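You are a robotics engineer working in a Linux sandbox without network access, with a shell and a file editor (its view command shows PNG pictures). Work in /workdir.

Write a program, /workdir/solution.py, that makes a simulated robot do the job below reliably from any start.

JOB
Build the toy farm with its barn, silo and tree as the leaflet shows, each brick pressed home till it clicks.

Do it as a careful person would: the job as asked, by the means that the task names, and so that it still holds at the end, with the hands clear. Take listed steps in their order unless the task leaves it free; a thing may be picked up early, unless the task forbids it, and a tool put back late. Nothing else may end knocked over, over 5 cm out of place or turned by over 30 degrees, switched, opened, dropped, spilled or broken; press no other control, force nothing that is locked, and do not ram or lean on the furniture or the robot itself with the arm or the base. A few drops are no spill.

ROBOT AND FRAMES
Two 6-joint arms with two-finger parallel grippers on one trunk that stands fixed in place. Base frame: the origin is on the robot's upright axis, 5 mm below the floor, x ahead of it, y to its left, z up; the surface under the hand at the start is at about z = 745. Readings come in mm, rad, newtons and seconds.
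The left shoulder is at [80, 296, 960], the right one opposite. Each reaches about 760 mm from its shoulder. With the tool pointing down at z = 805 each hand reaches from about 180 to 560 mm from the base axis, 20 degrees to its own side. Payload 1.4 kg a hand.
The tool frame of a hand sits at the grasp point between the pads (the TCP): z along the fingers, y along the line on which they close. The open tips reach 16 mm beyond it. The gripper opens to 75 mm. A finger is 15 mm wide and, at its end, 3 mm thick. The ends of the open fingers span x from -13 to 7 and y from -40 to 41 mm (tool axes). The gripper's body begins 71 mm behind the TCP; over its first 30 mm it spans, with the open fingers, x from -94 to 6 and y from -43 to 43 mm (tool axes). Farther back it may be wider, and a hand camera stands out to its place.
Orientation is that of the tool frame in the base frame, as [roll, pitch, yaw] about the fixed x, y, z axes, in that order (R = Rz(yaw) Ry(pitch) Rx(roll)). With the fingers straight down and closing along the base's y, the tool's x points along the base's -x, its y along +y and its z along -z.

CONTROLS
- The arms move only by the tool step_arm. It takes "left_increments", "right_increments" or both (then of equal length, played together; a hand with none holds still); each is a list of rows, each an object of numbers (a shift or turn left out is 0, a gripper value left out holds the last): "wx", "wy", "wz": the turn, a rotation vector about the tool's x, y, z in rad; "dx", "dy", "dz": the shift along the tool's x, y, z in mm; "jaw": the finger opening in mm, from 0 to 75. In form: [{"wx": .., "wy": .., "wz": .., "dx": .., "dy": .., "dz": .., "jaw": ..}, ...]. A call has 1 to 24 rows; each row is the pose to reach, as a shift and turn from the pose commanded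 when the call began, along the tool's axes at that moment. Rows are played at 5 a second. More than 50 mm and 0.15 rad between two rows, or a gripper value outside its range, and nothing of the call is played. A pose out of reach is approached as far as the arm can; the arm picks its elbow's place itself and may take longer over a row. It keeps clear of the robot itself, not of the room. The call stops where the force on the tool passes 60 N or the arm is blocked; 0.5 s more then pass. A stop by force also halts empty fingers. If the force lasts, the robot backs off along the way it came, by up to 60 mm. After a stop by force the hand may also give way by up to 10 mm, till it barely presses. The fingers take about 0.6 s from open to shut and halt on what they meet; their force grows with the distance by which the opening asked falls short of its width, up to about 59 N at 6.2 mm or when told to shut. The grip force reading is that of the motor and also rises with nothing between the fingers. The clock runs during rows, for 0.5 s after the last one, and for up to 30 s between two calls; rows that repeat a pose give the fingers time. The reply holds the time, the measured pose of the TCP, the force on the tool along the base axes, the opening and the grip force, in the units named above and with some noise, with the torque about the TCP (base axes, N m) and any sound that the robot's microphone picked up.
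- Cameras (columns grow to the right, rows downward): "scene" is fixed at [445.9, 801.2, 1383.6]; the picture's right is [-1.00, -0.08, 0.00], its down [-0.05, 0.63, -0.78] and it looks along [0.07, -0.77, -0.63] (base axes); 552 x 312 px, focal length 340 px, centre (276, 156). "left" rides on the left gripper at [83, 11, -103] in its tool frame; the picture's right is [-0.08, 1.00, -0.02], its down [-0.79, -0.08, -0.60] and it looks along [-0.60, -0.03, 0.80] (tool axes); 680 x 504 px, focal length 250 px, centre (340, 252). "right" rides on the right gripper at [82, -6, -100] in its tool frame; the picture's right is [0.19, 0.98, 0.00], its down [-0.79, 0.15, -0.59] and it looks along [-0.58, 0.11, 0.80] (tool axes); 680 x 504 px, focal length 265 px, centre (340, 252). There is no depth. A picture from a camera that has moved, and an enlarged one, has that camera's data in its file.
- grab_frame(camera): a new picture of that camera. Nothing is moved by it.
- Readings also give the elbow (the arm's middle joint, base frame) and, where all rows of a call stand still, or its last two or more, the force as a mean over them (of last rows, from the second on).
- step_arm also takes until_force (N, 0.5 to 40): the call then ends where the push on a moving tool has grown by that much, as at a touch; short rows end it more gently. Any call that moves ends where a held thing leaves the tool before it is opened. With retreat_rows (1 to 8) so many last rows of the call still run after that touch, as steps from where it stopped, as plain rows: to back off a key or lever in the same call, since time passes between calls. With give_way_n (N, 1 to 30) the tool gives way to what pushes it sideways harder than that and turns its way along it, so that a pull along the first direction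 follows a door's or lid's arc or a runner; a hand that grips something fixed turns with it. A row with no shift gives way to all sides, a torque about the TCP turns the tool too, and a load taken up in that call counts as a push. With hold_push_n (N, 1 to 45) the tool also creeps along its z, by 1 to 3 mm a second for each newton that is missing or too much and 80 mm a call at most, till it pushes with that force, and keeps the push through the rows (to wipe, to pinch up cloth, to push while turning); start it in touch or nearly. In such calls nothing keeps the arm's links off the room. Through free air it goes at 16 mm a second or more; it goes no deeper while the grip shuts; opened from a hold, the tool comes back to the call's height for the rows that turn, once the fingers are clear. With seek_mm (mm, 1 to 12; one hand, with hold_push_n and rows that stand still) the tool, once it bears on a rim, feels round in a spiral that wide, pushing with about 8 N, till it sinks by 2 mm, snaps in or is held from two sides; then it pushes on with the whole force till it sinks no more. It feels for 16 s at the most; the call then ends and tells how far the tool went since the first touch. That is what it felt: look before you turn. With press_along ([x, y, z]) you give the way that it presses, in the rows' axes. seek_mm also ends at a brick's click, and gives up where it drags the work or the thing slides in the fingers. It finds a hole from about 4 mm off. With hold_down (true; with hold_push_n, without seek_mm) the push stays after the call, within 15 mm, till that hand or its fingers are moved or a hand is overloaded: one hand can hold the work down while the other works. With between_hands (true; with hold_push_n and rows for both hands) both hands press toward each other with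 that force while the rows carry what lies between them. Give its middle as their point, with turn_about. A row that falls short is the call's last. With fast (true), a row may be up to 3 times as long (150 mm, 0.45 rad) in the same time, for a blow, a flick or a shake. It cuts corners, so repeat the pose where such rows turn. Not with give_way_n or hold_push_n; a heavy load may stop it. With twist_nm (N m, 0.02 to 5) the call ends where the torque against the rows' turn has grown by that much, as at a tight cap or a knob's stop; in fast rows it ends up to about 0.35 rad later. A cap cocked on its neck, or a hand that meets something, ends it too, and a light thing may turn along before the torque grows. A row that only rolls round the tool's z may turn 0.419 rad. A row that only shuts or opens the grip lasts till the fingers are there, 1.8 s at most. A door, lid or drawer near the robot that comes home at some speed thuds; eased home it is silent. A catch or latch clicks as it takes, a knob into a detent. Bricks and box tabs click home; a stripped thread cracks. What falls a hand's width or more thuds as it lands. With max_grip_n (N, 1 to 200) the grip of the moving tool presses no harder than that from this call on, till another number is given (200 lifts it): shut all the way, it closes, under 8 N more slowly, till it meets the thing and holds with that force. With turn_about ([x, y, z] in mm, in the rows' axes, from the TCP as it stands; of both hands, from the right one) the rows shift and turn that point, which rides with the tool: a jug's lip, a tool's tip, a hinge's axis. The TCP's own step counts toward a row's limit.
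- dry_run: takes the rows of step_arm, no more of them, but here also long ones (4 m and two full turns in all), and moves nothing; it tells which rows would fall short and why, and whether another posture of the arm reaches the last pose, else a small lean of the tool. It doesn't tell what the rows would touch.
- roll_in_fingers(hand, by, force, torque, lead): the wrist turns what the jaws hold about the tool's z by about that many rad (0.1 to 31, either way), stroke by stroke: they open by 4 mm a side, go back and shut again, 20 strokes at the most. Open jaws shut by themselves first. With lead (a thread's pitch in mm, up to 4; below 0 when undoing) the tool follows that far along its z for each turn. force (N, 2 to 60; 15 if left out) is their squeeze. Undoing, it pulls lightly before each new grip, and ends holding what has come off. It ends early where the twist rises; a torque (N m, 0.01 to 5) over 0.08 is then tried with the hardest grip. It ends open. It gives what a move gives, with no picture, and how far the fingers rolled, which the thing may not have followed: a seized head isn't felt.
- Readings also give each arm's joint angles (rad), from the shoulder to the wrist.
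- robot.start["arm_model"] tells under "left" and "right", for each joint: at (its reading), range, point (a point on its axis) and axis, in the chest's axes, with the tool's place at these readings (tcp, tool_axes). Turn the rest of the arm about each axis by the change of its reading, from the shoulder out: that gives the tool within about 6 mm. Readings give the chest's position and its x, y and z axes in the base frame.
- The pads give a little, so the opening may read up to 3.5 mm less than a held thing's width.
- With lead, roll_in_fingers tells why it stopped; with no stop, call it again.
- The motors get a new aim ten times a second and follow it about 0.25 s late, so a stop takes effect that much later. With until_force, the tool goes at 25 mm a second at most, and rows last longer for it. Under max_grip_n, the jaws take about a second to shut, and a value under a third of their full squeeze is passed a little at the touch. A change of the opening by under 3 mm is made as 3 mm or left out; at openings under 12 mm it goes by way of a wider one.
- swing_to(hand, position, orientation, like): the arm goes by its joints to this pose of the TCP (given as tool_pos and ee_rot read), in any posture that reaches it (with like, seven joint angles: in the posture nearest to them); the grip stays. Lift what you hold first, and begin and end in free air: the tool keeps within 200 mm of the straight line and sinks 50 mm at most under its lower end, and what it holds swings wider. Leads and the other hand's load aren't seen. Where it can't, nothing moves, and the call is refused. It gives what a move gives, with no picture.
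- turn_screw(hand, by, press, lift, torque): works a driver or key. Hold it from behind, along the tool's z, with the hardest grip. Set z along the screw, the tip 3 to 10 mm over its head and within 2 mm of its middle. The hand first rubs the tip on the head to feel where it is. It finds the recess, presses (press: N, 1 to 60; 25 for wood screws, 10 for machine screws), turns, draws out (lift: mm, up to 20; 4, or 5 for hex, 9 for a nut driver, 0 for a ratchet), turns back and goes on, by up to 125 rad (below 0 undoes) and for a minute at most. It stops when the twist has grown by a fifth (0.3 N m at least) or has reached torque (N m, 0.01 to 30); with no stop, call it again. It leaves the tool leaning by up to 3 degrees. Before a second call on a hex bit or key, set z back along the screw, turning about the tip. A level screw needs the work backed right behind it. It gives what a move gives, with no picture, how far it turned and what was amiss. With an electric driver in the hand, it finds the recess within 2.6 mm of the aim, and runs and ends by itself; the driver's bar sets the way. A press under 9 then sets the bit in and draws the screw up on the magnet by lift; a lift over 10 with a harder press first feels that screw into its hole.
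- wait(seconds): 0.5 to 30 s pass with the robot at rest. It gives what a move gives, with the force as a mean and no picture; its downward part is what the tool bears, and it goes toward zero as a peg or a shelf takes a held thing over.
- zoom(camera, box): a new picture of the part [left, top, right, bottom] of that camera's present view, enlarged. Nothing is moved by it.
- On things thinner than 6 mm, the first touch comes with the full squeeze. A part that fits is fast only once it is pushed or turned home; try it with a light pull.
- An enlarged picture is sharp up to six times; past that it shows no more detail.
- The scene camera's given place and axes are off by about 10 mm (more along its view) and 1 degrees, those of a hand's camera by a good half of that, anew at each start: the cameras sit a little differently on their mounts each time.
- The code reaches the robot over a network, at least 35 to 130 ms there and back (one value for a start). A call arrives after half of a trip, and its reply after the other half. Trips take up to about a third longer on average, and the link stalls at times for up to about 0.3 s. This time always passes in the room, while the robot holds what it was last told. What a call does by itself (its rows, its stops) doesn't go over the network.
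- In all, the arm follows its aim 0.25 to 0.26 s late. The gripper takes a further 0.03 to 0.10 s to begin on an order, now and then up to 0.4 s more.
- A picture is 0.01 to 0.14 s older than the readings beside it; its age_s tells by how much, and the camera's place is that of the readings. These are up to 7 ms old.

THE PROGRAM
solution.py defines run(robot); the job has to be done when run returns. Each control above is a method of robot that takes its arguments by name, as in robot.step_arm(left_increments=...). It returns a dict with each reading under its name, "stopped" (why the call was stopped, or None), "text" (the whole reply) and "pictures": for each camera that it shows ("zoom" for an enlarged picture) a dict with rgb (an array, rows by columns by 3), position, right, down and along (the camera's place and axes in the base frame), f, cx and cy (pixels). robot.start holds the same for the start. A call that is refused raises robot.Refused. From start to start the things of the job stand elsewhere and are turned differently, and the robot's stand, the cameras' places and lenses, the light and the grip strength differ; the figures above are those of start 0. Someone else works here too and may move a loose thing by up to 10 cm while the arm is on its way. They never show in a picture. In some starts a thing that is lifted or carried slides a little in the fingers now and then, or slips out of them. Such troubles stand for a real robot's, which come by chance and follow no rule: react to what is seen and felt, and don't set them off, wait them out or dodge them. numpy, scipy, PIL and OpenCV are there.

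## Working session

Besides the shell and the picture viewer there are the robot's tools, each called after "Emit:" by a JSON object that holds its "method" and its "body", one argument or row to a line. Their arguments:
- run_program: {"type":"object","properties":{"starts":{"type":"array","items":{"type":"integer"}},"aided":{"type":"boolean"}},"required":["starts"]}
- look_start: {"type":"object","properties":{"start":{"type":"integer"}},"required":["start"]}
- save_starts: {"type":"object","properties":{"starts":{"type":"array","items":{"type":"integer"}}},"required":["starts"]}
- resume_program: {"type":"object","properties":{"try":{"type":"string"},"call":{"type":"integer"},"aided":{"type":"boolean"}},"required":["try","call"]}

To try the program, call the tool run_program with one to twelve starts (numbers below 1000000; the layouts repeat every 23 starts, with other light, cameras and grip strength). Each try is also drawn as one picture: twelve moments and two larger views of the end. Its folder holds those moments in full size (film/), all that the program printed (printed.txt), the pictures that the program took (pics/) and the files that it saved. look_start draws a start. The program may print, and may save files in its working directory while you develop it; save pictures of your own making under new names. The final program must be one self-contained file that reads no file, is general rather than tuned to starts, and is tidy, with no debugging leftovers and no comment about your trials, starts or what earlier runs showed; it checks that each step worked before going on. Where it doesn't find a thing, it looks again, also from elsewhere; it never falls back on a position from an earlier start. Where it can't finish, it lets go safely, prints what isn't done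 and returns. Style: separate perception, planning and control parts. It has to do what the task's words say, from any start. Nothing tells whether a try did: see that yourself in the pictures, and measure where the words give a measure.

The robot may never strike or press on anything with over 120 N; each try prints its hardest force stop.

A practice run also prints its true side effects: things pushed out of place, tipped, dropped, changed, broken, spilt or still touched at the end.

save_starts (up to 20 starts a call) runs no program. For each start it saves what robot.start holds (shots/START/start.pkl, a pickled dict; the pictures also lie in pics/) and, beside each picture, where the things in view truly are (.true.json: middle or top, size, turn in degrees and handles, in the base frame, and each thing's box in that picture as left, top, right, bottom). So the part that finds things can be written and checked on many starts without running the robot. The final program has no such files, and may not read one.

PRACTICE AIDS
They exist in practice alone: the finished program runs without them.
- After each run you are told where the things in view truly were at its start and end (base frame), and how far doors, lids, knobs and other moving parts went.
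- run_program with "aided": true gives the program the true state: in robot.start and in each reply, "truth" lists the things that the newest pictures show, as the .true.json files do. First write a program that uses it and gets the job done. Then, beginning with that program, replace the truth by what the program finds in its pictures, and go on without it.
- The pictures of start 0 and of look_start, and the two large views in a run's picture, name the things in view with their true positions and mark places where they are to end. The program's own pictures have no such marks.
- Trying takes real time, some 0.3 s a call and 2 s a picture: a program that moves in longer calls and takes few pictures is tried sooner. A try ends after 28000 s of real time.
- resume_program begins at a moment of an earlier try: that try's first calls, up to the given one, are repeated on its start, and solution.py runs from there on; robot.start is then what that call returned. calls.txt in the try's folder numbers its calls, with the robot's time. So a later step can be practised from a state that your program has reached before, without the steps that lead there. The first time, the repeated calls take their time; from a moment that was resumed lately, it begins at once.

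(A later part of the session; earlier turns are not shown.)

```bash
cd /workdir && cat src/70_job.py
```

```text
# ======================================================================================
# The job: moving about and looking
# ======================================================================================

SURVEY_BOXES = [(155, 0, 525, 274), (0, 0, 370, 274), (310, 0, 680, 274)]
# Spots that the left hand's camera is pointed at, in rounds; the right one takes their mirror images.
SURVEY_SPOTS = [[(300, 250), (460, 300), (650, 250)], [(620, 450), (420, 520), (260, 480)], [(320, 40), (600, 40)]]
BASE_SPOTS = [(460, 0), (600, 0), (460, 200), (460, -200), (330, 0)]


def disc(point, radius):
    return point + radius * direction(np.arange(8) * np.pi / 4)


class Scout:
    """Takes the hands from place to place, one at a time, and keeps the scene up to date with their cameras."""

    def __init__(self, arms, scene):
        self.arms, self.scene, self.parked = arms, scene, set()

    def park(self, arm):
        if arm not in self.parked:
            side = np.sign(arm.linkage.foot[1])
            rest = hand_pose([290, side * 460, self.scene.table + 170], side * 0.6)
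            arm.follow(route(self.scene, arm, rest, FULLY_OPEN), FULLY_OPEN)
            self.parked.add(arm)

    def go(self, arm, grip, opening=None):
        """Takes a hand to a grip frame, once the other arm is out of the way."""
        for other in self.arms:
            if other is not arm:
                self.park(other)
        self.parked.discard(arm)
        arm.follow(route(self.scene, arm, grip, max(arm.opening, opening or 0)), opening)

    def go_to_see(self, arm, point, height, turn=0.0, tilt=10 * DEG):
        grip = vantage(self.scene, arm, np.array([*point[:2], self.scene.table]), height, turn, tilt)
        if grip is not None:
            self.go(arm, grip, None if arm.load else FULLY_OPEN)
        return grip is not None

    def nearest_arm(self, point):
        """The arm to look at a point with: the one that holds a piece, or else the nearer one."""
        return min(self.arms, key=lambda arm: (not arm.load, norm(point - arm.linkage.foot)))

    def find_base(self, arm):
        scene = self.scene
        spots = [] if scene.base is None else [scene.base[:2, 3]]
        for turn, spot in itertools.product((0, 0.8), spots + BASE_SPOTS):
            if self.go_to_see(arm, spot, 270, turn) and any(scene.sight_base(arm, arm.look(box=box)) for box in SURVEY_BOXES):
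                return
        raise Setback("the base plate was not found")

    def view_base(self, arm, height, turn=0.0, tilt=10 * DEG):
        """A close view in which the whole farm was found, or None."""
        scene = self.scene
        if self.go_to_see(arm, scene.base[:3, 3], height, turn, tilt):
            view = arm.look(apply(scene.base, list(itertools.product(*zip(scene.farm.low, scene.farm.high)))))
            if scene.sight_base(arm, view):
                return view
        return None

    def calibrate(self):
        """Learns the arms' errors from views of the base plate, and over again if it was moved meanwhile."""
        for arm in self.arms:
            spot = arm.linkage.foot * [0, 0.5, 0] + [430, 0, 0]
            if not any(self.go_to_see(arm, spot, 270, turn) and arm.find_mount() for turn in (0, 0.6, -0.6)):
                print(f"The {arm.side} camera does not show the fingers clearly; going by its given place.")
        for _ in range(3):
            self.scene.surveyor.start_afresh()
            for arm in self.arms[::-1]:
                self.find_base(arm)
                for height, turn, tilt in ((190, -60, 0), (200, 0, 30), (190, 60, 10), (180, 0, 0)):
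                    if not self.view_base(arm, height, turn * DEG, tilt * DEG):
                        self.find_base(arm)
            if self.view_base(self.arms[1], 200) and not self.scene.surveyor.surprised:
                return
            SHOW('CALIBRATE AGAIN')  #DBG

    def survey(self, turn=0.0, height=290):
        """Looks over the table until no piece is missing."""
        for number, spots in enumerate(SURVEY_SPOTS):
            for arm, (x, y) in itertools.product(self.arms[::1 if number % 2 else -1], spots):
                spot = x, y * np.sign(arm.linkage.foot[1])
                if self.scene.missing() and self.go_to_see(arm, spot, height, turn, 5 * DEG):
                    for box in SURVEY_BOXES:
                        self.scene.sight_pieces(arm.look(box=box))
        self.scene.mark_ground()

    def inspect(self, point, radius=100, turn=0.0):
        arm = self.nearest_arm(point)
        if self.go_to_see(arm, point, 90 + radius, turn) or self.go_to_see(arm, point, 290, turn):
            self.scene.sight_pieces(arm.look(disc(point, radius)))

    def take_stock(self, wanted):
        """Makes the known pieces agree with what the design still needs, as far as looking can."""
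        scene = self.scene
        for kind in SHAPES:
            for piece in scene.stock(kind)[0]:
                if scene.stock(kind)[1] > 0 and piece in scene.pieces and not piece.confirmed:
                    SHOW('SURPLUS', piece.kind, piece.middle)  #DBG
                    self.inspect(piece.middle)
            for piece in scene.stock(kind)[0]:
                piece.confirmed = scene.stock(kind)[1] > 0
        spots, scene.lost_at = scene.lost_at, []
        for (radius, turn), spot in itertools.product(((150, 0), (110, 1.2), (110, -1.2)), spots):
            if scene.missing():
                SHOW('SEARCH', scene.missing(), spot)  #DBG
                self.inspect(spot, radius, turn)
        if spots or wanted in scene.missing():
            self.survey()
        for turn in (0.9, -0.9):
            if wanted in scene.missing():
                self.survey(turn, 250)
        if wanted in scene.missing():
            raise Defeat(f"a {wanted} is missing")


# ======================================================================================
# The job: handling the pieces
# ======================================================================================

PRESS_FORCES = (12, 18, 24, 30, 38, 46)
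TIPS = np.zeros(3)


class Handler:
    """The things that a hand does with a piece or with the base plate. Each raises a Setback if it fails."""

    def __init__(self, scene, scout):
        self.scene, self.scout = scene, scout

    def approach(self, arm, piece, grasp):
        """Goes to above a piece and makes sure that it still lies as planned, with room for the fingers."""
        scene, planned, opening = self.scene, piece.place, grasp.opening(FINGER_ROOM)
        self.scout.go(arm, raised(planned @ grasp.grip, grasp.hover), opening)
        view = arm.look(disc(piece.middle, piece.shape.radius + 45))
        scene.sight_pieces(view)
        if piece in scene.pieces:
            scene.sight_piece(arm, view, piece)
        gap = pose_gap(planned, piece.place)
        turn = wrap(gap[5], piece.shape.period)
        piece.place = piece.place @ flat_pose(0, 0, 0, turn - gap[5])
        SHOW('  approach', piece in scene.pieces, gap[:3], turn / DEG)  #DBG
        if piece not in scene.pieces or norm(gap[:2]) > 10 or abs(turn) > 8 * DEG:
            raise Setback(f"the {piece.kind} is not where it was")
        if hand_clearance(scene, arm, [piece.place @ grasp.grip], opening, ignore=[piece]) < -2:
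            raise Setback(f"there is no room to take the {piece.kind}")

    def pick(self, arm, piece, grasp):
        shape = piece.shape
        SHOW('PICK', piece.kind, arm.side, piece.middle, 'tilt', grasp.tilt / DEG, 'width', grasp.width)  #DBG
        self.approach(arm, piece, grasp)
        arm.settle(raised(piece.place @ grasp.grip, 22), 4, 5, 2)
        arm.move(raised(piece.place @ grasp.grip, 1.5 if shape.height > PLATE_HEIGHT else 3))
        if not self.scene.sight_piece(arm, arm.look(apply(piece.place, shape.outline)), piece):
            raise Setback(f"the {piece.kind} is not between the fingers")
        arm.settle(piece.place @ grasp.grip, 1.8, 1.5 if shape.height > PLATE_HEIGHT else 0.8)
        arm.ease(0, 1)
        SHOW('  gripped', arm.opening, TW(inverse(arm.grip) @ piece.place @ grasp.grip))  #DBG
        if not grasp.fits(arm.opening):
            self.scene.forget(piece)
            self.let_go(arm, grasp.opening(FINGER_ROOM))
            raise Setback(f"the fingers did not close squarely on the {piece.kind}")
        self.scene.pieces.remove(piece)
        arm.load = Load(piece, grasp, between_pads(shape, inverse(arm.grip) @ piece.place))
        arm.move(raised(arm.grip, 15))

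    def check_load(self, arm, also=np.empty((0, 3))):
        """Makes sure that the piece is still held, and sees how. Gives the view, which also holds some other points."""
        piece = arm.load.piece
        view = arm.take_picture(arm.frame_around(np.vstack([apply(arm.carried, piece.shape.outline), also])))
        if not arm.load.grasp.fits(arm.opening) or not self.scene.sight_load(arm, view):
            raise Setback(f"the {piece.kind} has slipped")
        return view

    def let_go(self, arm, opening):
        arm.ease(rows=3)
        arm.ease(opening, 1)
        arm.load = None

    def put_down(self, arm, place):
        scene, load = self.scene, arm.load
        SHOW('PUT', load.piece.kind, place[:3, 3])  #DBG
        self.scout.go(arm, raised(place @ inverse(load.in_hand), 15))
        self.check_load(arm)
        grip = place @ inverse(load.in_hand)
        arm.push([raised(grip, height) for height in (8, 3, 0, -1, -1)], [0, 0, 1, 2, 2], load.in_hand[:3, 3])
        SHOW('  put z', arm.carried[2, 3] - scene.table)  #DBG
        if arm.carried[2, 3] > scene.table + 5:
            raise Setback(f"something lies where the {load.piece.kind} was to go")
        load.piece.place = flat_pose(*arm.carried[:2, 3], scene.table, yaw_of(arm.carried))
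        self.let_go(arm, load.grasp.opening(FINGER_ROOM))
        scene.pieces.append(load.piece)
        arm.move(raised(arm.grip, 30))

    def drag(self, arm, piece, first, last):
        """Draws a piece across the table under the shut fingers."""
        SHOW('DRAG', piece.kind, arm.side, piece.middle, last[:3, 3] - first[:3, 3], first[:3, 2])  #DBG
        self.scout.go(arm, raised(first, DRAG_HOVER), 0)
        arm.push([raised(first, height) for height in (14, 7, 2, -2, -3)], [0, 0, 0, 2, 3], TIPS)
        SHOW('  drag contact', TW(pose_gap(first, arm.grip)), arm.force)  #DBG
        shift = last[:3, 3] - first[:3, 3]
        grips = shifted(raised(first, -3), np.linspace(0, shift, int(norm(shift) / 10) + 2))
        arm.push(grips, [3] * len(grips), TIPS)
        SHOW('  drag end', TW(pose_gap(last, arm.grip)), arm.force)  #DBG
        self.scene.lost_at.append(piece.middle)
        piece.place = shifted(piece.place, (arm.grip[:3, 3] - first[:3, 3]) * [1, 1, 0])
        arm.ease()
        arm.move(raised(arm.grip, DRAG_HOVER))
        self.scout.inspect(piece.middle)

    def shift_base(self, arm, grip, shift):
        """Slides the base plate over the table, holding it by its studs."""
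        scene = self.scene
        planned = scene.base
        SHOW('SHIFT BASE', arm.side, shift, TW(grip))  #DBG
        self.scout.go(arm, raised(planned @ grip, 20), STUD_GRIP + 4)
        if not scene.sight_base(arm, arm.look(disc((planned @ grip)[:3, 3], 70))) or not about_same(planned, scene.base):
            raise BaseMoved()
        arm.settle(raised(scene.base @ grip, 6), 1.0, 1.5)
        arm.push([scene.base @ grip] * 2, [1, 2], TIPS)
        SHOW('  base contact', TW(pose_gap(scene.base @ grip, arm.grip)))  #DBG
        arm.set_fingers(0)
        start = arm.grip
        grips = shifted(start, np.linspace(0, shift, int(norm(shift) / 10) + 2))
        try:
            arm.push([*grips, grips[-1]], [1] * (len(grips) + 1), TIPS)
        finally:
            SHOW('  base end', arm.opening, TW(pose_gap(grips[-1], arm.grip)))  #DBG
            self.let_go(arm, STUD_GRIP + 4)
            scene.surveyor.plate_may_have_moved((arm.grip - start)[:3, 3] * [1, 1, 0])
            scene.base = scene.surveyor.base
        arm.move(raised(arm.grip, HOVER))
        self.scout.find_base(arm)
        SHOW('  base left', TW(pose_gap(scene.base, shifted(planned, shift))))  #DBG

    def sight_seat(self, arm, seat, learn=False):
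        """Looks at the held piece and the plate together, and gives the piece's pose in its seat's frame."""
        scene = self.scene
        before = scene.base
        view = self.check_load(arm, disc(apply(before, seat[:3, 3] * [0.75, 0.75, 0]), 58))
        if not scene.sight_base(arm, view, learn, before) or not about_same(before, scene.base):
            raise BaseMoved()
        return inverse(scene.base @ seat) @ arm.carried

    def grip_over(self, arm, seat, height, aside=0.0):
        return self.scene.base @ shifted(seat, UP * height + aside) @ inverse(arm.load.in_hand)

    def set_on_studs(self, arm, seat, aside):
        """Lines the piece up just over its studs and lowers it. Tells whether the studs have entered it."""
        scene, load = self.scene, arm.load
        arm.settle(self.grip_over(arm, seat, 7.5, 1.5 * aside), 2.0, 1.8)
        for within in (0.3, 0.4, 0.5, 0.6):
            gap = self.sight_seat(arm, seat)[2, 3] - STUD_HEIGHT
            SHOW('  aligned', np.round(TW(inverse(scene.base @ seat) @ arm.carried), 2).tolist())  #DBG
            if gap < 1:
                arm.hop(2.5 - gap)
                gap = 2.5
            foot = load.in_hand[:3, 3]
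            leeway = aside * max(0.0, gap * arm.slant(foot) @ scene.base[:3, :3] @ aside)
            if arm.line_up(self.grip_over(arm, seat, STUD_HEIGHT, leeway), foot, load.piece.shape.radius, within):
                break
        load.on_studs = True
        scene.surveyor.plate_may_have_moved()
        arm.land(self.grip_over(arm, seat, STUD_HEIGHT), foot, 7)
        load.on_studs = arm.clicked or self.sight_seat(arm, seat)[2, 3] < STUD_HEIGHT - 0.25
        SHOW('  touch', load.piece.kind, np.round(TW(inverse(scene.base @ seat) @ arm.carried), 2).tolist(), arm.force, norm(leeway))  #DBG
        return load.on_studs

    def press_held(self, arm, seat):
        """Presses the piece down harder and harder till it clicks, keeping it square to the plate."""
        for force in PRESS_FORCES:
            if arm.clicked:
                return
            if force > 30:
                self.sight_seat(arm, seat)
                SHOW('  pressed so far', np.round(TW(inverse(self.scene.base @ seat) @ arm.carried), 2).tolist(), arm.force)  #DBG
            square = pose(self.grip_over(arm, seat, 0), arm.grip[:3, 3])
            arm.push([square] * 2, [force - 2, force], arm.load.in_hand[:3, 3])
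            if arm.clicked: SHOW('  press', arm.load.piece.kind, force, arm.force)  #DBG

    def attach(self, arm, seat):
        """Carries the held piece to its seat, presses it onto the studs and lets go."""
        load = arm.load
        aside = away_from_neighbours(self.scene, load.step)
        SHOW('PLACE', load.step, arm.side, aside)  #DBG
        load.tries, arm.clicked = load.tries + 1, False
        self.scout.go(arm, self.grip_over(arm, seat, SEAT_HOVER if norm(aside) else 18, 4 * aside))
        self.sight_seat(arm, seat, learn=True)
        SHOW('  hover', TW(inverse(self.scene.base @ seat) @ arm.carried))  #DBG
        if norm(aside):
            arm.settle(self.grip_over(arm, seat, 26, 4 * aside), 2.5, 3)
            arm.move(self.grip_over(arm, seat, 8, 4 * aside))
        for _ in range(5):
            if self.set_on_studs(arm, seat, aside):
                self.press_held(arm, seat)
                return self.leave_on_studs(arm)
            arm.ease(rows=3)
            arm.hop(2.5)
        raise Setback(f"the {load.step} does not go onto its studs")

    def leave_on_studs(self, arm):
        scene, load = self.scene, arm.load
        self.let_go(arm, load.grasp.opening(RELEASE_ROOM))
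        scene.set_built(scene.built + [load.step])
        scene.unclicked = None if arm.clicked else load.piece
        arm.move(raised(arm.grip, 35))

    def sight_last_built(self, arm):
        """The pose of the last piece on the farm in its seat's frame, or None if it is not seen there."""
        scene, step = self.scene, self.scene.built[-1]
        view = arm.look(np.vstack([apply(scene.base @ step.seat, step.shape.outline),
                                   disc(apply(scene.base, step.seat[:3, 3] * [0.75, 0.75, 0]), 58)]))
        before = scene.base
        if not scene.sight_base(arm, view, False, before) or not about_same(before, scene.base):
            raise BaseMoved()
        fit = scene.fit_built(view, step)
        SHOW('  last built', fit.outline, fit.studs, np.round(TW(inverse(scene.base @ step.seat) @ fit.place), 2).tolist())  #DBG
        return inverse(scene.base @ step.seat) @ fit.place if fit.score > 0.4 else None

    def press_with_fingertips(self):
        """Presses on the last piece, which sits on its studs but has not clicked."""
        scene, step = self.scene, self.scene.built[-1]
        for point in apply(step.seat, press_points(step.shape)):
            plan = plan_press(scene, self.scout.arms, point)
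            if not plan:
                continue
            arm, grip, edge = plan
            SHOW('TIP PRESS', step, arm.side, point, lean_of(grip) / DEG)  #DBG
            self.scout.go(arm, raised(scene.base @ grip, 24), 40)
            off = self.sight_last_built(arm)
            if off is None or norm(off[:2, 3]) > 2.5:
                scene.unbuild_last(off)
                raise Setback(f"the {step} is not on its studs")
            arm.ease(0, 1)
            top = raised(scene.base @ grip, off[2, 3])
            arm.settle(raised(top, 5), 1.5, 2)
            arm.clicked = False
            arm.land(top, edge, 7)
            scene.surveyor.plate_may_have_moved()
            for force in PRESS_FORCES:
                if not arm.clicked:
                    arm.push([pose(top, arm.grip[:3, 3])] * 2, [force - 2, force], edge)
                    SHOW('  tip press', force, arm.force, TW(pose_gap(top, arm.grip)))  #DBG
            arm.ease(rows=3)
            arm.move(raised(arm.grip, 24))
            if arm.clicked:
                scene.unclicked = None
                return
        raise Setback(f"the {step} did not click")


# ======================================================================================
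# The job: what to do next
# ======================================================================================


class Builder:
    """Works through the design, and finds back to a safe state after each setback."""

    def __init__(self, robot):
        self.arms = [Arm(robot, side) for side in ("left", "right")]
        self.scene = Scene([arm.calibration for arm in self.arms])
        self.scout = Scout(self.arms, self.scene)
        self.handler = Handler(self.scene, self.scout)
        self.site = None

    def bring_nearer(self, pieces, onward, keep_clear):
        """Moves one of the pieces to where it is of more use: in the hand if it can be taken, else by dragging."""
        scene = self.scene
        pieces = sorted(pieces, key=lambda piece: norm(piece.middle - self.scout.nearest_arm(piece.middle).linkage.foot))
        for piece in pieces:
            plan = plan_ferry(scene, piece, takings(scene, self.arms, piece), onward, keep_clear)
            if plan:
                arm, grasp, place = plan
                self.handler.pick(arm, piece, grasp)
                return self.handler.put_down(arm, place)
        for piece in pieces:
            self.scout.inspect(piece.middle)
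            plan = piece in scene.pieces and plan_drag(scene, self.arms, piece)
            if plan:
                return self.handler.drag(plan[0], piece, *plan[1:])
        raise Setback(f"the {pieces[0].kind} cannot be reached")

    def prepare_site(self):
        """Does the next thing toward a base plate on which the arms reach every seat."""
        scene = self.scene
        shift = plan_base_shift(scene, self.arms)
        plan = norm(shift) and plan_base_grip(scene, self.arms, shift)
        if pieces_in_way(scene, shift):
            self.bring_nearer(pieces_in_way(scene, shift), {}, swept_by_base(scene, shift))
        elif plan:
            self.handler.shift_base(*plan, shift)
        else:
            self.site = scene.base

    def deliver(self, arm, step):
        """Attaches the held piece if that can be done, or else puts it down."""
        scene, load = self.scene, arm.load
        seats = seatings(scene, self.arms, step) if load.step is step else {}
        if (arm, load.grasp) in seats and load.tries < 2:
            return self.handler.attach(arm, seats[arm, load.grasp][1])
        load.piece.place = arm.carried
        plan = plan_ferry(scene, load.piece, {(arm, load.grasp): 0}, costs_of(seats), swept_by_base(scene, 0))
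        if not plan:
            raise Setback(f"there is no room to put the {load.piece.kind} down")
        return self.handler.put_down(arm, plan[2])

    def advance(self, step):
        """Does the next thing that a step needs."""
        scene = self.scene
        for arm in self.arms:
            if arm.load:
                return self.deliver(arm, step)
        if scene.unclicked:
            return self.handler.press_with_fingertips()
        self.scout.take_stock(step.kind)
        if self.site is None or not about_same(self.site, scene.base):
            return self.prepare_site()
        seats = seatings(scene, self.arms, step)
        if not seats:
            self.site = None
            raise Setback(f"no hand can get at the seat of the {step}")
        plan = plan_fetch(scene, self.arms, seats, scene.candidates(step.kind))
        if not plan:
            return self.bring_nearer(scene.candidates(step.kind), costs_of(seats), swept_by_base(scene, 0))
        piece, arm, grasp, seat = plan
        self.handler.pick(arm, piece, grasp)
        arm.load.step = step
        return self.handler.attach(arm, seat)

    def recover(self, setback):
        """Gets the hands into free air, and looks at what the setback may have changed."""
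        scene = self.scene
        for arm in self.arms:
            if arm in self.scout.parked:
                continue
            if arm.load and arm.load.on_studs:
                self.handler.leave_on_studs(arm)
            elif arm.load and arm.opening < PLATE_HEIGHT / 2:
                SHOW('DROPPED', arm.load.piece.kind, arm.carried[:3, 3] - UP * scene.table, inverse(scene.base) @ arm.carried[:, 3])  #DBG
                scene.lost_at.append(np.r_[arm.carried[:2, 3], scene.table])
                arm.load = None
            arm.ease(rows=3)
            arm.move(raised(arm.grip, HOVER))
            if isinstance(setback, BaseMoved):
                self.scout.find_base(arm)
            elif arm.load:
                self.scout.inspect(np.r_[arm.carried[:2, 3], scene.table])

    def persist(self, action, done, patience):
        """Repeats an action until something is done, recovering from setbacks on the way."""
        trouble = None
        for _ in range(patience):
            CHECK(self)  #DBG
            try:
                if trouble:
                    self.recover(trouble)
                    trouble = None
                if not done():
                    action()
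            except Setback as setback:
                SHOW('SETBACK', setback)  #DBG
                print(f"Setback: {setback}.")
                trouble = setback
            if done() and not trouble:
                return
        raise Defeat(trouble or "there was no headway")

    def build(self):
        scene = self.scene
        self.persist(self.scout.calibrate, lambda: scene.base is not None, 4)
        for step in DESIGN:
            self.persist(lambda: self.advance(step), lambda: step in scene.built and not scene.unclicked, 16)

    def finish(self):
        for arm in self.arms:
            self.scout.park(arm)


def run(robot):
    builder = Builder(robot)
    try:
        builder.build()
    except Defeat as defeat:
        print(f"Giving up: {defeat}.")
    builder.finish()
    print("Not done:", ", ".join(map(str, builder.scene.to_build)))
```

```bash
cd /workdir && cat src/45_scene.py src/50_control.py
```

```text
# ======================================================================================
# Perception: what lies where
# ======================================================================================


@dataclass(eq=False)
class Piece:
    """A loose piece, where it was last seen, and how light it looked against the table each time."""
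    kind: str
    place: np.ndarray
    lightness: list
    confirmed: bool = False

    @property
    def shape(self):
        return SHAPES[self.kind]

    @property
    def middle(self):
        return apply(self.place, UP * self.shape.height / 2)


def look_alike(kind, other):
    return kind == other or {kind, other} == {"white round", "grey round"}


def name_piece(view, shape, place):
    """The piece that a form and its colour make, or None if the set has no such piece."""
    top, sides, table = (colour + 5 for colour in colours_of(view, shape, place))
    red, green, blue = np.log(top * sides) / 2
    lightness = np.log(top.sum() * sides.sum() ** 2) / 3 - np.log(table.sum())
    warmth, table_warmth = red - blue, np.log(table[0] / table[2])
    if shape is ROUND:
        brown = lightness + 0.1 * table_warmth - warmth < -0.68
        kind = "blue round" if warmth < -0.2 else "brown round" if brown else "white round"
    elif shape is SQUARE:
        kind = "green brick" if green > red else "yellow brick" if green - blue > red - green else None
    else:
        kind, right = {WALL: ("red brick", red - green > 0.25), BEAM: ("green beam", green > red),
                       SLOPE: ("grey slope", -0.2 < red - green < 0.4), LOFT: ("white plate", warmth < 0.6),
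                       TILE: ("white tile", top.min() > table.min() * 1.2 and warmth < 0.6)}[shape]
        kind = kind if right else None
    DBG('colour', kind=kind, place=place, top=top, sides=sides, table=table, form=(shape.columns, shape.rows, shape.form))  #DBG
    return Piece(kind, place, [lightness]) if kind else None


class Scene:
    """The base plate with what is built on it, the loose pieces, and the spots where pieces went missing."""

    def __init__(self, calibrations):
        self.surveyor = Surveyor(calibrations)
        self.pieces, self.lost_at, self.unclicked = [], [], None
        self.base, self.ground = None, np.empty((0, 2))
        self.set_built([])

    @property
    def table(self):
        return self.surveyor.base[2, 3]

    @property
    def to_build(self):
        return [step for step in DESIGN if step not in self.built]

    def set_built(self, steps):
        parts = [(step.shape, step.seat) for step in steps]
        self.built, self.farm = steps, Model([(BASE, pose())] + parts)
        self.buildings = Model(parts) if parts else None

    def unbuild_last(self, offset):
        """Counts the last piece as a loose one again; it lies at an offset from its seat, or is lost."""
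        piece, seat, self.unclicked = self.unclicked, self.base @ self.built[-1].seat, None
        self.set_built(self.built[:-1])
        piece.place = seat if offset is None else seat @ offset
        self.pieces.append(piece)
        if offset is None:
            self.forget(piece)

    def fit_built(self, view, step):
        """How a piece of the farm really sits, in a view in which the plate has been found."""
        others = Model([(BASE, pose())] + [(other.shape, other.seat) for other in self.built if other is not step])

        def shown(points):
            return ~others.hides(*(apply(inverse(self.base), part) for part in (points, view.eye)))

        return refit(view, MODELS[step.shape], self.base @ step.seat, [0.3, 0.3, 3, DEG, DEG, DEG], 6, shown=shown)

    def stock(self, kind):
        """The known pieces that look like a kind, and how many more they are than the design still needs."""
        pieces = [piece for piece in self.pieces if look_alike(piece.kind, kind)]
        return pieces, len(pieces) - sum(look_alike(step.kind, kind) for step in self.to_build)

    def missing(self):
        return [kind for kind in SHAPES if self.stock(kind)[1] < 0]

    def candidates(self, kind):
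        """The pieces of a kind. White and grey differ little, so the darkest pale round counts as the grey one."""
        pieces = sorted(self.stock(kind)[0], key=lambda piece: np.mean(piece.lightness))
        return {"grey round": pieces[:1], "white round": pieces[1:]}.get(kind, pieces)

    def sight_base(self, arm, view, learn=True, guess=None):
        """Looks for the base plate in a view, first where it was. Tells whether it was found."""
        fit = None
        if self.base is not None:
            guess = self.surveyor.base if guess is None else guess
            fit = refit(view, self.farm, guess, FREE, 5, (0,), (0,))
            if fit.score < 0.8:
                wider = refit(view, self.farm, guess, FREE, 9, np.arange(-6, 7, 1.5) * DEG, (0, -5, 5))
                fit = max(fit, wider, key=lambda option: option.score)
            fit = on_right_studs(view, self.farm, fit)
        if fit is None or fit.studs < 0.45 or fit.outline < 0.45 or fit.share < 0.12:
            SHOW('  base refit weak', fit and (fit.outline, fit.studs, fit.share))  #DBG
            fit = find_base(view, self.farm, self.surveyor.base)
        if fit is None:
            return False
        DBG('base', place=fit.place, outline=fit.outline, studs=fit.studs, share=fit.share, built=len(self.built))  #DBG
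        seen = inverse(arm.grip) @ fit.place
        if learn and not self.surveyor.add_plate(arm, seen):
            return False
        view.camera = arm.grip @ arm.mount
        self.base = arm.grip @ seen
        return True

    def sight_load(self, arm, view):
        """Finds how the piece sits in the fingers, then leaves it and the hand out of the view."""
        def hidden(points):
            return self.farm.hides(*(apply(inverse(self.base), part) for part in (points, view.eye)), slack=-0.7)

        load, shape = arm.load, arm.load.piece.shape
        fit = find_held(view, shape, arm.grip, arm.opening, load.in_hand, hidden)
        DBG('fit', kind=load.piece.kind, place=fit.place, expected=arm.carried, stage='hand')  #DBG
        SHOW('  in hand', fit.outline, fit.studs, TW(inverse(arm.grip) @ fit.place @ inverse(load.in_hand)))  #DBG
        if fit.score > 0.35:
            load.in_hand = inverse(arm.grip) @ fit.place
        view.cover(apply(arm.carried, shape.outline))
        view.cover_hand(arm.grip, arm.opening)
        return fit.score > 0.35

    def sight_piece(self, arm, view, piece):
        """Finds a known piece in a close view, and learns from its height. Tells whether it is there."""
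        fit = refit(view, MODELS[piece.shape], piece.place, NEAR_TABLE, 6)
        DBG('fit', kind=piece.kind, place=fit.place, expected=piece.place, stage='low')  #DBG
        SHOW('  close look', fit.outline, fit.studs, TW(pose_gap(piece.place, fit.place)), 'z', fit.place[2, 3] - self.table)  #DBG
        if fit.score < 0.4:
            self.forget(piece)
            return False
        seen = inverse(arm.grip) @ fit.place
        self.surveyor.add_piece(arm, seen)
        piece.place = arm.grip @ seen
        return True

    def sight_pieces(self, view):
        """Brings the list of loose pieces up to date with a view."""
        for shape, seat in self.farm.parts:
            view.cover(apply(self.base @ seat, shape.outline), 0)
        unseen = list(self.pieces)
        for shape, fit in find_shapes(view, self.table):
            found = name_piece(view, shape, fit.place)
            near = [piece for piece in unseen if norm(piece.middle[:2] - fit.place[:2, 3]) < 20]
            same = [piece for piece in near if found and look_alike(piece.kind, found.kind)]
            unseen = [piece for piece in unseen if piece not in near]
            if not found or not in_full_view(view, shape, fit.place):
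                continue
            if same:
                same[0].place = fit.place
                same[0].lightness += found.lightness
            else:
                SHOW('  new', found.kind, found.middle, yaw_of(found.place) / DEG, fit.outline, fit.studs, [p.kind for p in near])  #DBG
                self.pieces = [piece for piece in self.pieces if piece not in near] + [found]
        for piece in unseen:
            if in_full_view(view, piece.shape, piece.place):
                fit = refit(view, MODELS[piece.shape], piece.place, ON_TABLE, 8)
                if convincing(piece.shape, fit):
                    piece.place = fit.place
                else:
                    SHOW('  gone', piece.kind, piece.middle, fit.outline, fit.studs)  #DBG
                    self.forget(piece)

    def forget(self, piece):
        self.pieces.remove(piece)
        self.lost_at.append(piece.middle)

    def mark_ground(self):
        """Remembers that the table reaches at least as far as the things that lie on it."""
        feet = [apply(piece.place, piece.shape.corners) for piece in self.pieces] + [apply(self.base, BASE.corners)]
        points = np.vstack([self.ground] + [foot[:, :2] for foot in feet])
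        self.ground = points[ConvexHull(points).vertices]

    def clearance(self, points, margins, ignore=()):
        """By how much the points keep more than their margins from the farm and the loose pieces, up to 20 mm."""
        least = 20.0
        things = [(MODELS[piece.shape], piece.place, 2.0) for piece in self.pieces if piece not in ignore]
        farm = self.buildings if BASE in ignore else self.farm
        if self.base is not None and farm:
            things.append((farm, self.base, 0.0))
        for model, place, doubt in things:
            local = apply(inverse(place), points)
            near = np.maximum(model.low - local, local - model.high).max(1) - margins - doubt < least
            if near.any():
                least = min(least, (model.distance(local[near]) - margins[near]).min() - doubt)
        return least


# ======================================================================================
# Control
# ======================================================================================

JOINT_STIFFNESS = np.array([80e3, 80e3, 80e3, 10e3, 10e3, 10e3])
# The links bend too, which the readings do not show.
LINK_STIFFNESS = np.array([1000e3, 1000e3, 770e3, 260e3, 100e3, 100e3])
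LONGEST_LEAD = 0.255
JOINT_FRICTION = np.array([4.5, 17, 6.5, 6.5, 6, 7]) / 1000
FINE_JOINTS = [1, 3, 4, 5]
SHOULDER = np.eye(6)[1]
WRIST_LEVERS = np.array([0, 0, 0, 260, 195])
READING_NOISE = np.array([0.15] * 3 + [1.5e-3] * 3 + [0.7e-3] * 6)
ROW_SHIFT, ROW_TURN, CALL_ROWS = 48.0, 0.145, 24
FULLY_OPEN = 75.0


class Setback(Exception):
    """A step did not work, but may be tried again."""


class BaseMoved(Setback):
    def __init__(self):
        super().__init__("the base plate is not where it was")


class Defeat(Exception):
    """The job cannot be finished."""


@dataclass
class Load:
    """A piece between the fingers, the grasp that took it, its pose in the grip frame, and the step it is for."""
    piece: Piece
    grasp: "Grasp"
    in_hand: np.ndarray
    step: Step = None
    tries: int = 0
    on_studs: bool = False


class Arm:
    """One arm with its hand and camera.

    The joints are springs with friction, so each is sent past its goal by the friction that
    the readings have shown, and by the bend that a wanted force needs.
    """

    def __init__(self, robot, side):
        self.robot, self.side = robot, side
        self.linkage = Linkage(robot.start, side)
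        self.calibration = Calibration(self.linkage)
        self.friction = JOINT_FRICTION.copy()
        self.droop, self.slack, self.flex = np.zeros((3, 6))
        self.angles, self.load, self.clicked = None, None, False
        self._read(robot.start)
        self.lens = robot.start["pictures"][side]
        camera = pose(np.stack([self.lens[axis] for axis in ("right", "down", "along")], 1), self.lens["position"])
        self.mount = twist_pose(pose_twist(inverse(self.linkage.forward(self.angles)) @ camera))
        self.relax()

    @property
    def grip(self):
        return self.calibration.grip(self.angles - self.flex, self.slack)

    @property
    def carried(self):
        """The pose of the piece in the hand."""
        return self.grip @ self.load.in_hand

    def _call(self, control, **arguments):
        try:
            reply = getattr(self.robot, control)(**arguments)
        except self.robot.Refused as refusal:
            raise Setback(f"the {self.side} arm was refused: {refusal}") from refusal
        self.clicked |= "click" in reply["text"].lower()
        return reply

    def _read(self, reply):
        def reading(name):
            return np.array(reply[f"{self.side}_{name}"], float)

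        coarse = reading("joint angles")[JOINTS]
        grip = pose(Rotation.from_euler("xyz", reading("ee_rot")).as_matrix(), reading("tool_pos")) @ inverse(TO_TOOL)
        levers = np.vstack([self.linkage.levers(coarse), np.eye(6)]) / READING_NOISE[:, None]
        missed = np.r_[pose_gap(self.linkage.forward(coarse), grip), np.zeros(6)] / READING_NOISE
        angles = coarse + np.linalg.lstsq(levers, missed, rcond=None)[0]
        if self.angles is not None:
            self.slack = (self.slack + (angles - self.angles) / 0.002).clip(-1, 1)
        self.angles, self.opening, self.force = angles, float(reading("opening")), reading("ft_force")

    def relax(self):
        """Makes the pose in which the arm stands its commanded pose."""
        self.aim, self.flex = self.angles - self.flex + self.droop, np.zeros(6)
        tool = self.linkage.forward(self.aim) @ TO_TOOL
        self._read(self._call("swing_to", hand=self.side, position=tool[:3, 3].tolist(),
                              orientation=Rotation.from_matrix(tool[:3, :3]).as_euler("xyz").tolist()))

    def _in_rows(self, start, end):
        """The way between two sets of angles, in steps that each fit into a row."""
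        for count in itertools.count(2):
            path = np.linspace(start, end, count)
            tools = self.linkage.forward(path) @ TO_TOOL
            gaps = np.array([pose_gap(*pair) for pair in zip(tools, tools[1:])])
            if norm(gaps[:, :3]).max() < ROW_SHIFT and norm(gaps[:, 3:]).max() < ROW_TURN:
                return list(path[1:])

    def _play(self, aims, jaw=None):
        """Sends the joints through a list of commanded angles."""
        path = [self.aim]
        for aim in self.linkage.within_limits(aims):
            path += self._in_rows(path[-1], aim)
        for first in range(0, len(path) - 1, CALL_ROWS):
            part = np.array(path[first:first + CALL_ROWS + 1])
            origin, *tools = self.linkage.forward(part) @ TO_TOOL
            rows = [dict(zip(("dx", "dy", "dz", "wx", "wy", "wz"), pose_twist(inverse(origin) @ tool).tolist()))
                    for tool in tools]
            if jaw is not None:
                rows[0]["jaw"] = float(jaw)
            reply = self._call("step_arm", **{f"{self.side}_increments": rows})
            self._read(reply)
            self.aim = part[-1]
            if reply["stopped"] or "out of reach" in reply["text"]:
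                self.relax()
                raise Setback(f"the {self.side} arm did not get there: {reply['stopped'] or 'out of reach'}")

    def follow(self, path, jaw=None, decided=False):
        """Moves through joint angles in free air, and learns from how the joints come to rest."""
        steps = np.diff(np.vstack([self.angles, path]), axis=0)
        senses = np.sign(steps) if decided else (steps / 0.002).clip(-1, 1)
        before = self.angles
        self._play(path + self.droop + self.friction * senses, jaw)
        sense = senses[-1]
        telling = (np.abs(sense) == 1) & ((self.angles - before) * sense > 0.002)
        surprise = telling * (self.aim - self.angles - self.droop - self.friction * sense).clip(-0.008, 0.008)
        self.droop = self.droop + 0.25 * surprise
        self.friction = (self.friction + 0.12 * surprise * sense).clip(0.5 * JOINT_FRICTION, 2 * JOINT_FRICTION)

    def line_to(self, grip, stride=15.0):
        """Joint angles along the straight way to a grip frame, slowing toward its end."""
        start = self.grip
        gap = pose_gap(start, grip)
        count = int(max(norm(gap[:3]) / stride, norm(gap[3:]) / 0.1)) + 1
        shares = 1 - np.linspace(1, 0, count + 1)[1:] ** 1.4
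        grips = [pose(rotation(gap[3:] * share) @ start[:3, :3], start[:3, 3] + gap[:3] * share) for share in shares]
        return self.calibration.angles(np.array(grips), self.angles, self.slack)

    def move(self, grip, jaw=None):
        self.follow(self.line_to(grip), jaw)

    def settle(self, grip, level, upright, tries=6):
        """Moves until the readings are within so many mm of a grip frame, sideways and in height."""
        for _ in range(tries):
            gap = pose_gap(self.grip, grip)
            SHOW('    settle', TW(gap), self.friction * 1000, self.droop * 1000)  #DBG
            if norm(gap[:2]) < level and abs(gap[2]) < upright and norm(gap[3:]) < level * DEG:
                break
            self.move(grip)

    def _effects(self, point):
        """For each joint, how a point of the hand shifts and how the hand's heading turns, per rad."""
        levers = self.calibration.levers(self.angles)
        return np.c_[levers[:3].T + np.cross(levers[3:].T, self.grip[:3, :3] @ point), levers[5]]

    def _to_land(self, grip, point):
        """The turns of the shoulder and the wrist that bring a point of the hand, and its heading, to a grip frame."""
        wanted = np.r_[apply(grip, point) - apply(self.grip, point), pose_gap(self.grip, grip)[5]]
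        turns = np.zeros(6)
        turns[FINE_JOINTS] = np.linalg.solve(self._effects(point)[FINE_JOINTS].T, wanted)
        return turns

    def slant(self, point):
        """How a point of the hand moves for each mm that the shoulder lowers it."""
        shift = SHOULDER @ self._effects(point)[:, :3]
        return shift / -shift[2]

    def line_up(self, grip, point, radius, within, tries=12):
        """Trims the wrist till the shoulder alone can land a load of some radius. Tells whether it already could.

        A joint that is left alone is held by its friction, so this is finer than any move of the whole arm.
        """
        urge = np.zeros(6)
        for count in range(tries):
            turns, before = self._to_land(grip, point), self.angles
            amiss = np.abs(turns) * np.r_[WRIST_LEVERS, radius] > within + 0.02 * count
            SHOW('    line up', np.round(turns * np.r_[0, 400, WRIST_LEVERS[2:], radius], 2).tolist(), self.angles * 1000 % 100, self.friction * 1000, self.droop * 1000)  #DBG
            if not amiss.any():
                break
            self.follow([before + (turns + urge * np.sign(turns)) * amiss], decided=True)
            urge = (urge + 0.0015) * amiss * (np.abs(self.angles - before) < 0.0006)
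        return count == 0

    def land(self, grip, point, force):
        """Lowers the hand onto what lies at a grip frame, and leans on it lightly. The wrist stays still if it can."""
        wrist = self._to_land(grip, point)
        wrist = wrist * (np.abs(wrist) * np.r_[WRIST_LEVERS, 0] > 0.6)
        turns = np.array([wrist + self._to_land(raised(grip, -depth), point) * SHOULDER for depth in (2.5, 4, 4, 4, 4)])
        torques = np.outer((0, 0, 0.4, 1, 1), self._torques(self.angles, apply(self.grip, point), force))
        self._lean(self.angles + turns, np.sign(turns), torques)

    def hop(self, height):
        """Lifts the hand a little by the shoulder alone."""
        self.follow([self.angles + self._to_land(raised(self.grip, height), np.zeros(3)) * SHOULDER])

    def _torques(self, angles, point, force):
        """The joints' torques that press down at a point with a force, or with as much as they can."""
        torques = -self.linkage.levers(self.calibration.true_angles(angles), point)[2]
        return torques * min(force, LONGEST_LEAD / np.abs(torques / JOINT_STIFFNESS).max())

    def _lean(self, path, senses, torques):
        flexes = torques / LINK_STIFFNESS
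        self.flex = flexes[-1]
        self._play(path + self.droop + self.friction * senses + flexes + torques / JOINT_STIFFNESS)

    def push(self, grips, forces, point):
        """Goes through grip frames and presses down with a force in each, at a point of the grip frame."""
        path = self.calibration.angles(np.array(grips), self.angles - self.flex, self.slack)
        torques = np.array([self._torques(angles, apply(grip, point), force)
                            for angles, grip, force in zip(path, grips, forces)])
        steps = np.diff(np.vstack([self.angles, path + torques / LINK_STIFFNESS]), axis=0)
        self._lean(path, (steps / 0.002).clip(-1, 1), torques)

    def ease(self, jaw=None, rows=2):
        """Takes all push off the joints, and sets the fingers."""
        rest = self.angles - self.flex + self.droop - 0.5 * self.friction * (self.flex / 0.002).clip(-1, 1)
        self.flex = np.zeros(6)
        self._play(np.linspace(self.aim, rest, rows + 1)[1:], jaw)

    def set_fingers(self, jaw):
        self._play([self.aim], jaw)

    def frame_around(self, points, border=14):
        """The part of the camera's picture that holds the points."""
        local = apply(inverse(self.grip @ self.mount), points)
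        size = np.array(self.lens["rgb"].shape[1::-1])
        pixels = local[:, :2] / local[:, 2:].clip(20) * self.lens["f"] + [self.lens["cx"], self.lens["cy"]]
        low, high = (pixels.min(0) - border).clip(0, size), (pixels.max(0) + border).clip(0, size)
        half = size / 2 * np.clip(((high - low) / size).max(), 0.27, 0.8)
        middle = ((low + high) / 2).clip(half, size - half)
        return np.r_[middle - half, middle + half]

    def take_picture(self, box):
        picture = self._call("zoom", camera=self.side, box=[float(edge) for edge in box])["pictures"]["zoom"]
        DBG('pic', side=self.side, pic=picture, q=self.angles, slack=self.slack, camera=self.grip @ self.mount, grip=self.grip, opening=self.opening)  #DBG
        return View(picture, self.grip @ self.mount)

    def look(self, points=None, box=None):
        """A view of some points, or of a part of the camera's picture, with the hand and its load left out."""
        view = self.take_picture(self.frame_around(points) if box is None else box)
        view.cover_hand(self.grip, self.opening)
        if self.load:
            view.cover(apply(self.carried, self.load.piece.shape.outline), 4)
        return view

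    def find_mount(self):
        """Works out from the sight of the open fingers where the camera really sits on the hand."""
        self.ease(FULLY_OPEN, 1)
        view = self.take_picture(self.frame_around(apply(self.grip, [[0, -75, -8], [0, 75, -8]])))
        view.camera = inverse(TO_TOOL) @ self.mount
        fit = find_fingers(view, self.opening)
        if fit.outline > 0.55:
            self.mount = inverse(fit.place) @ view.camera
        DBG('mount', side=self.side, fit=fit.outline, place=fit.place, mount=self.mount)  #DBG
        return fit.outline > 0.55
```

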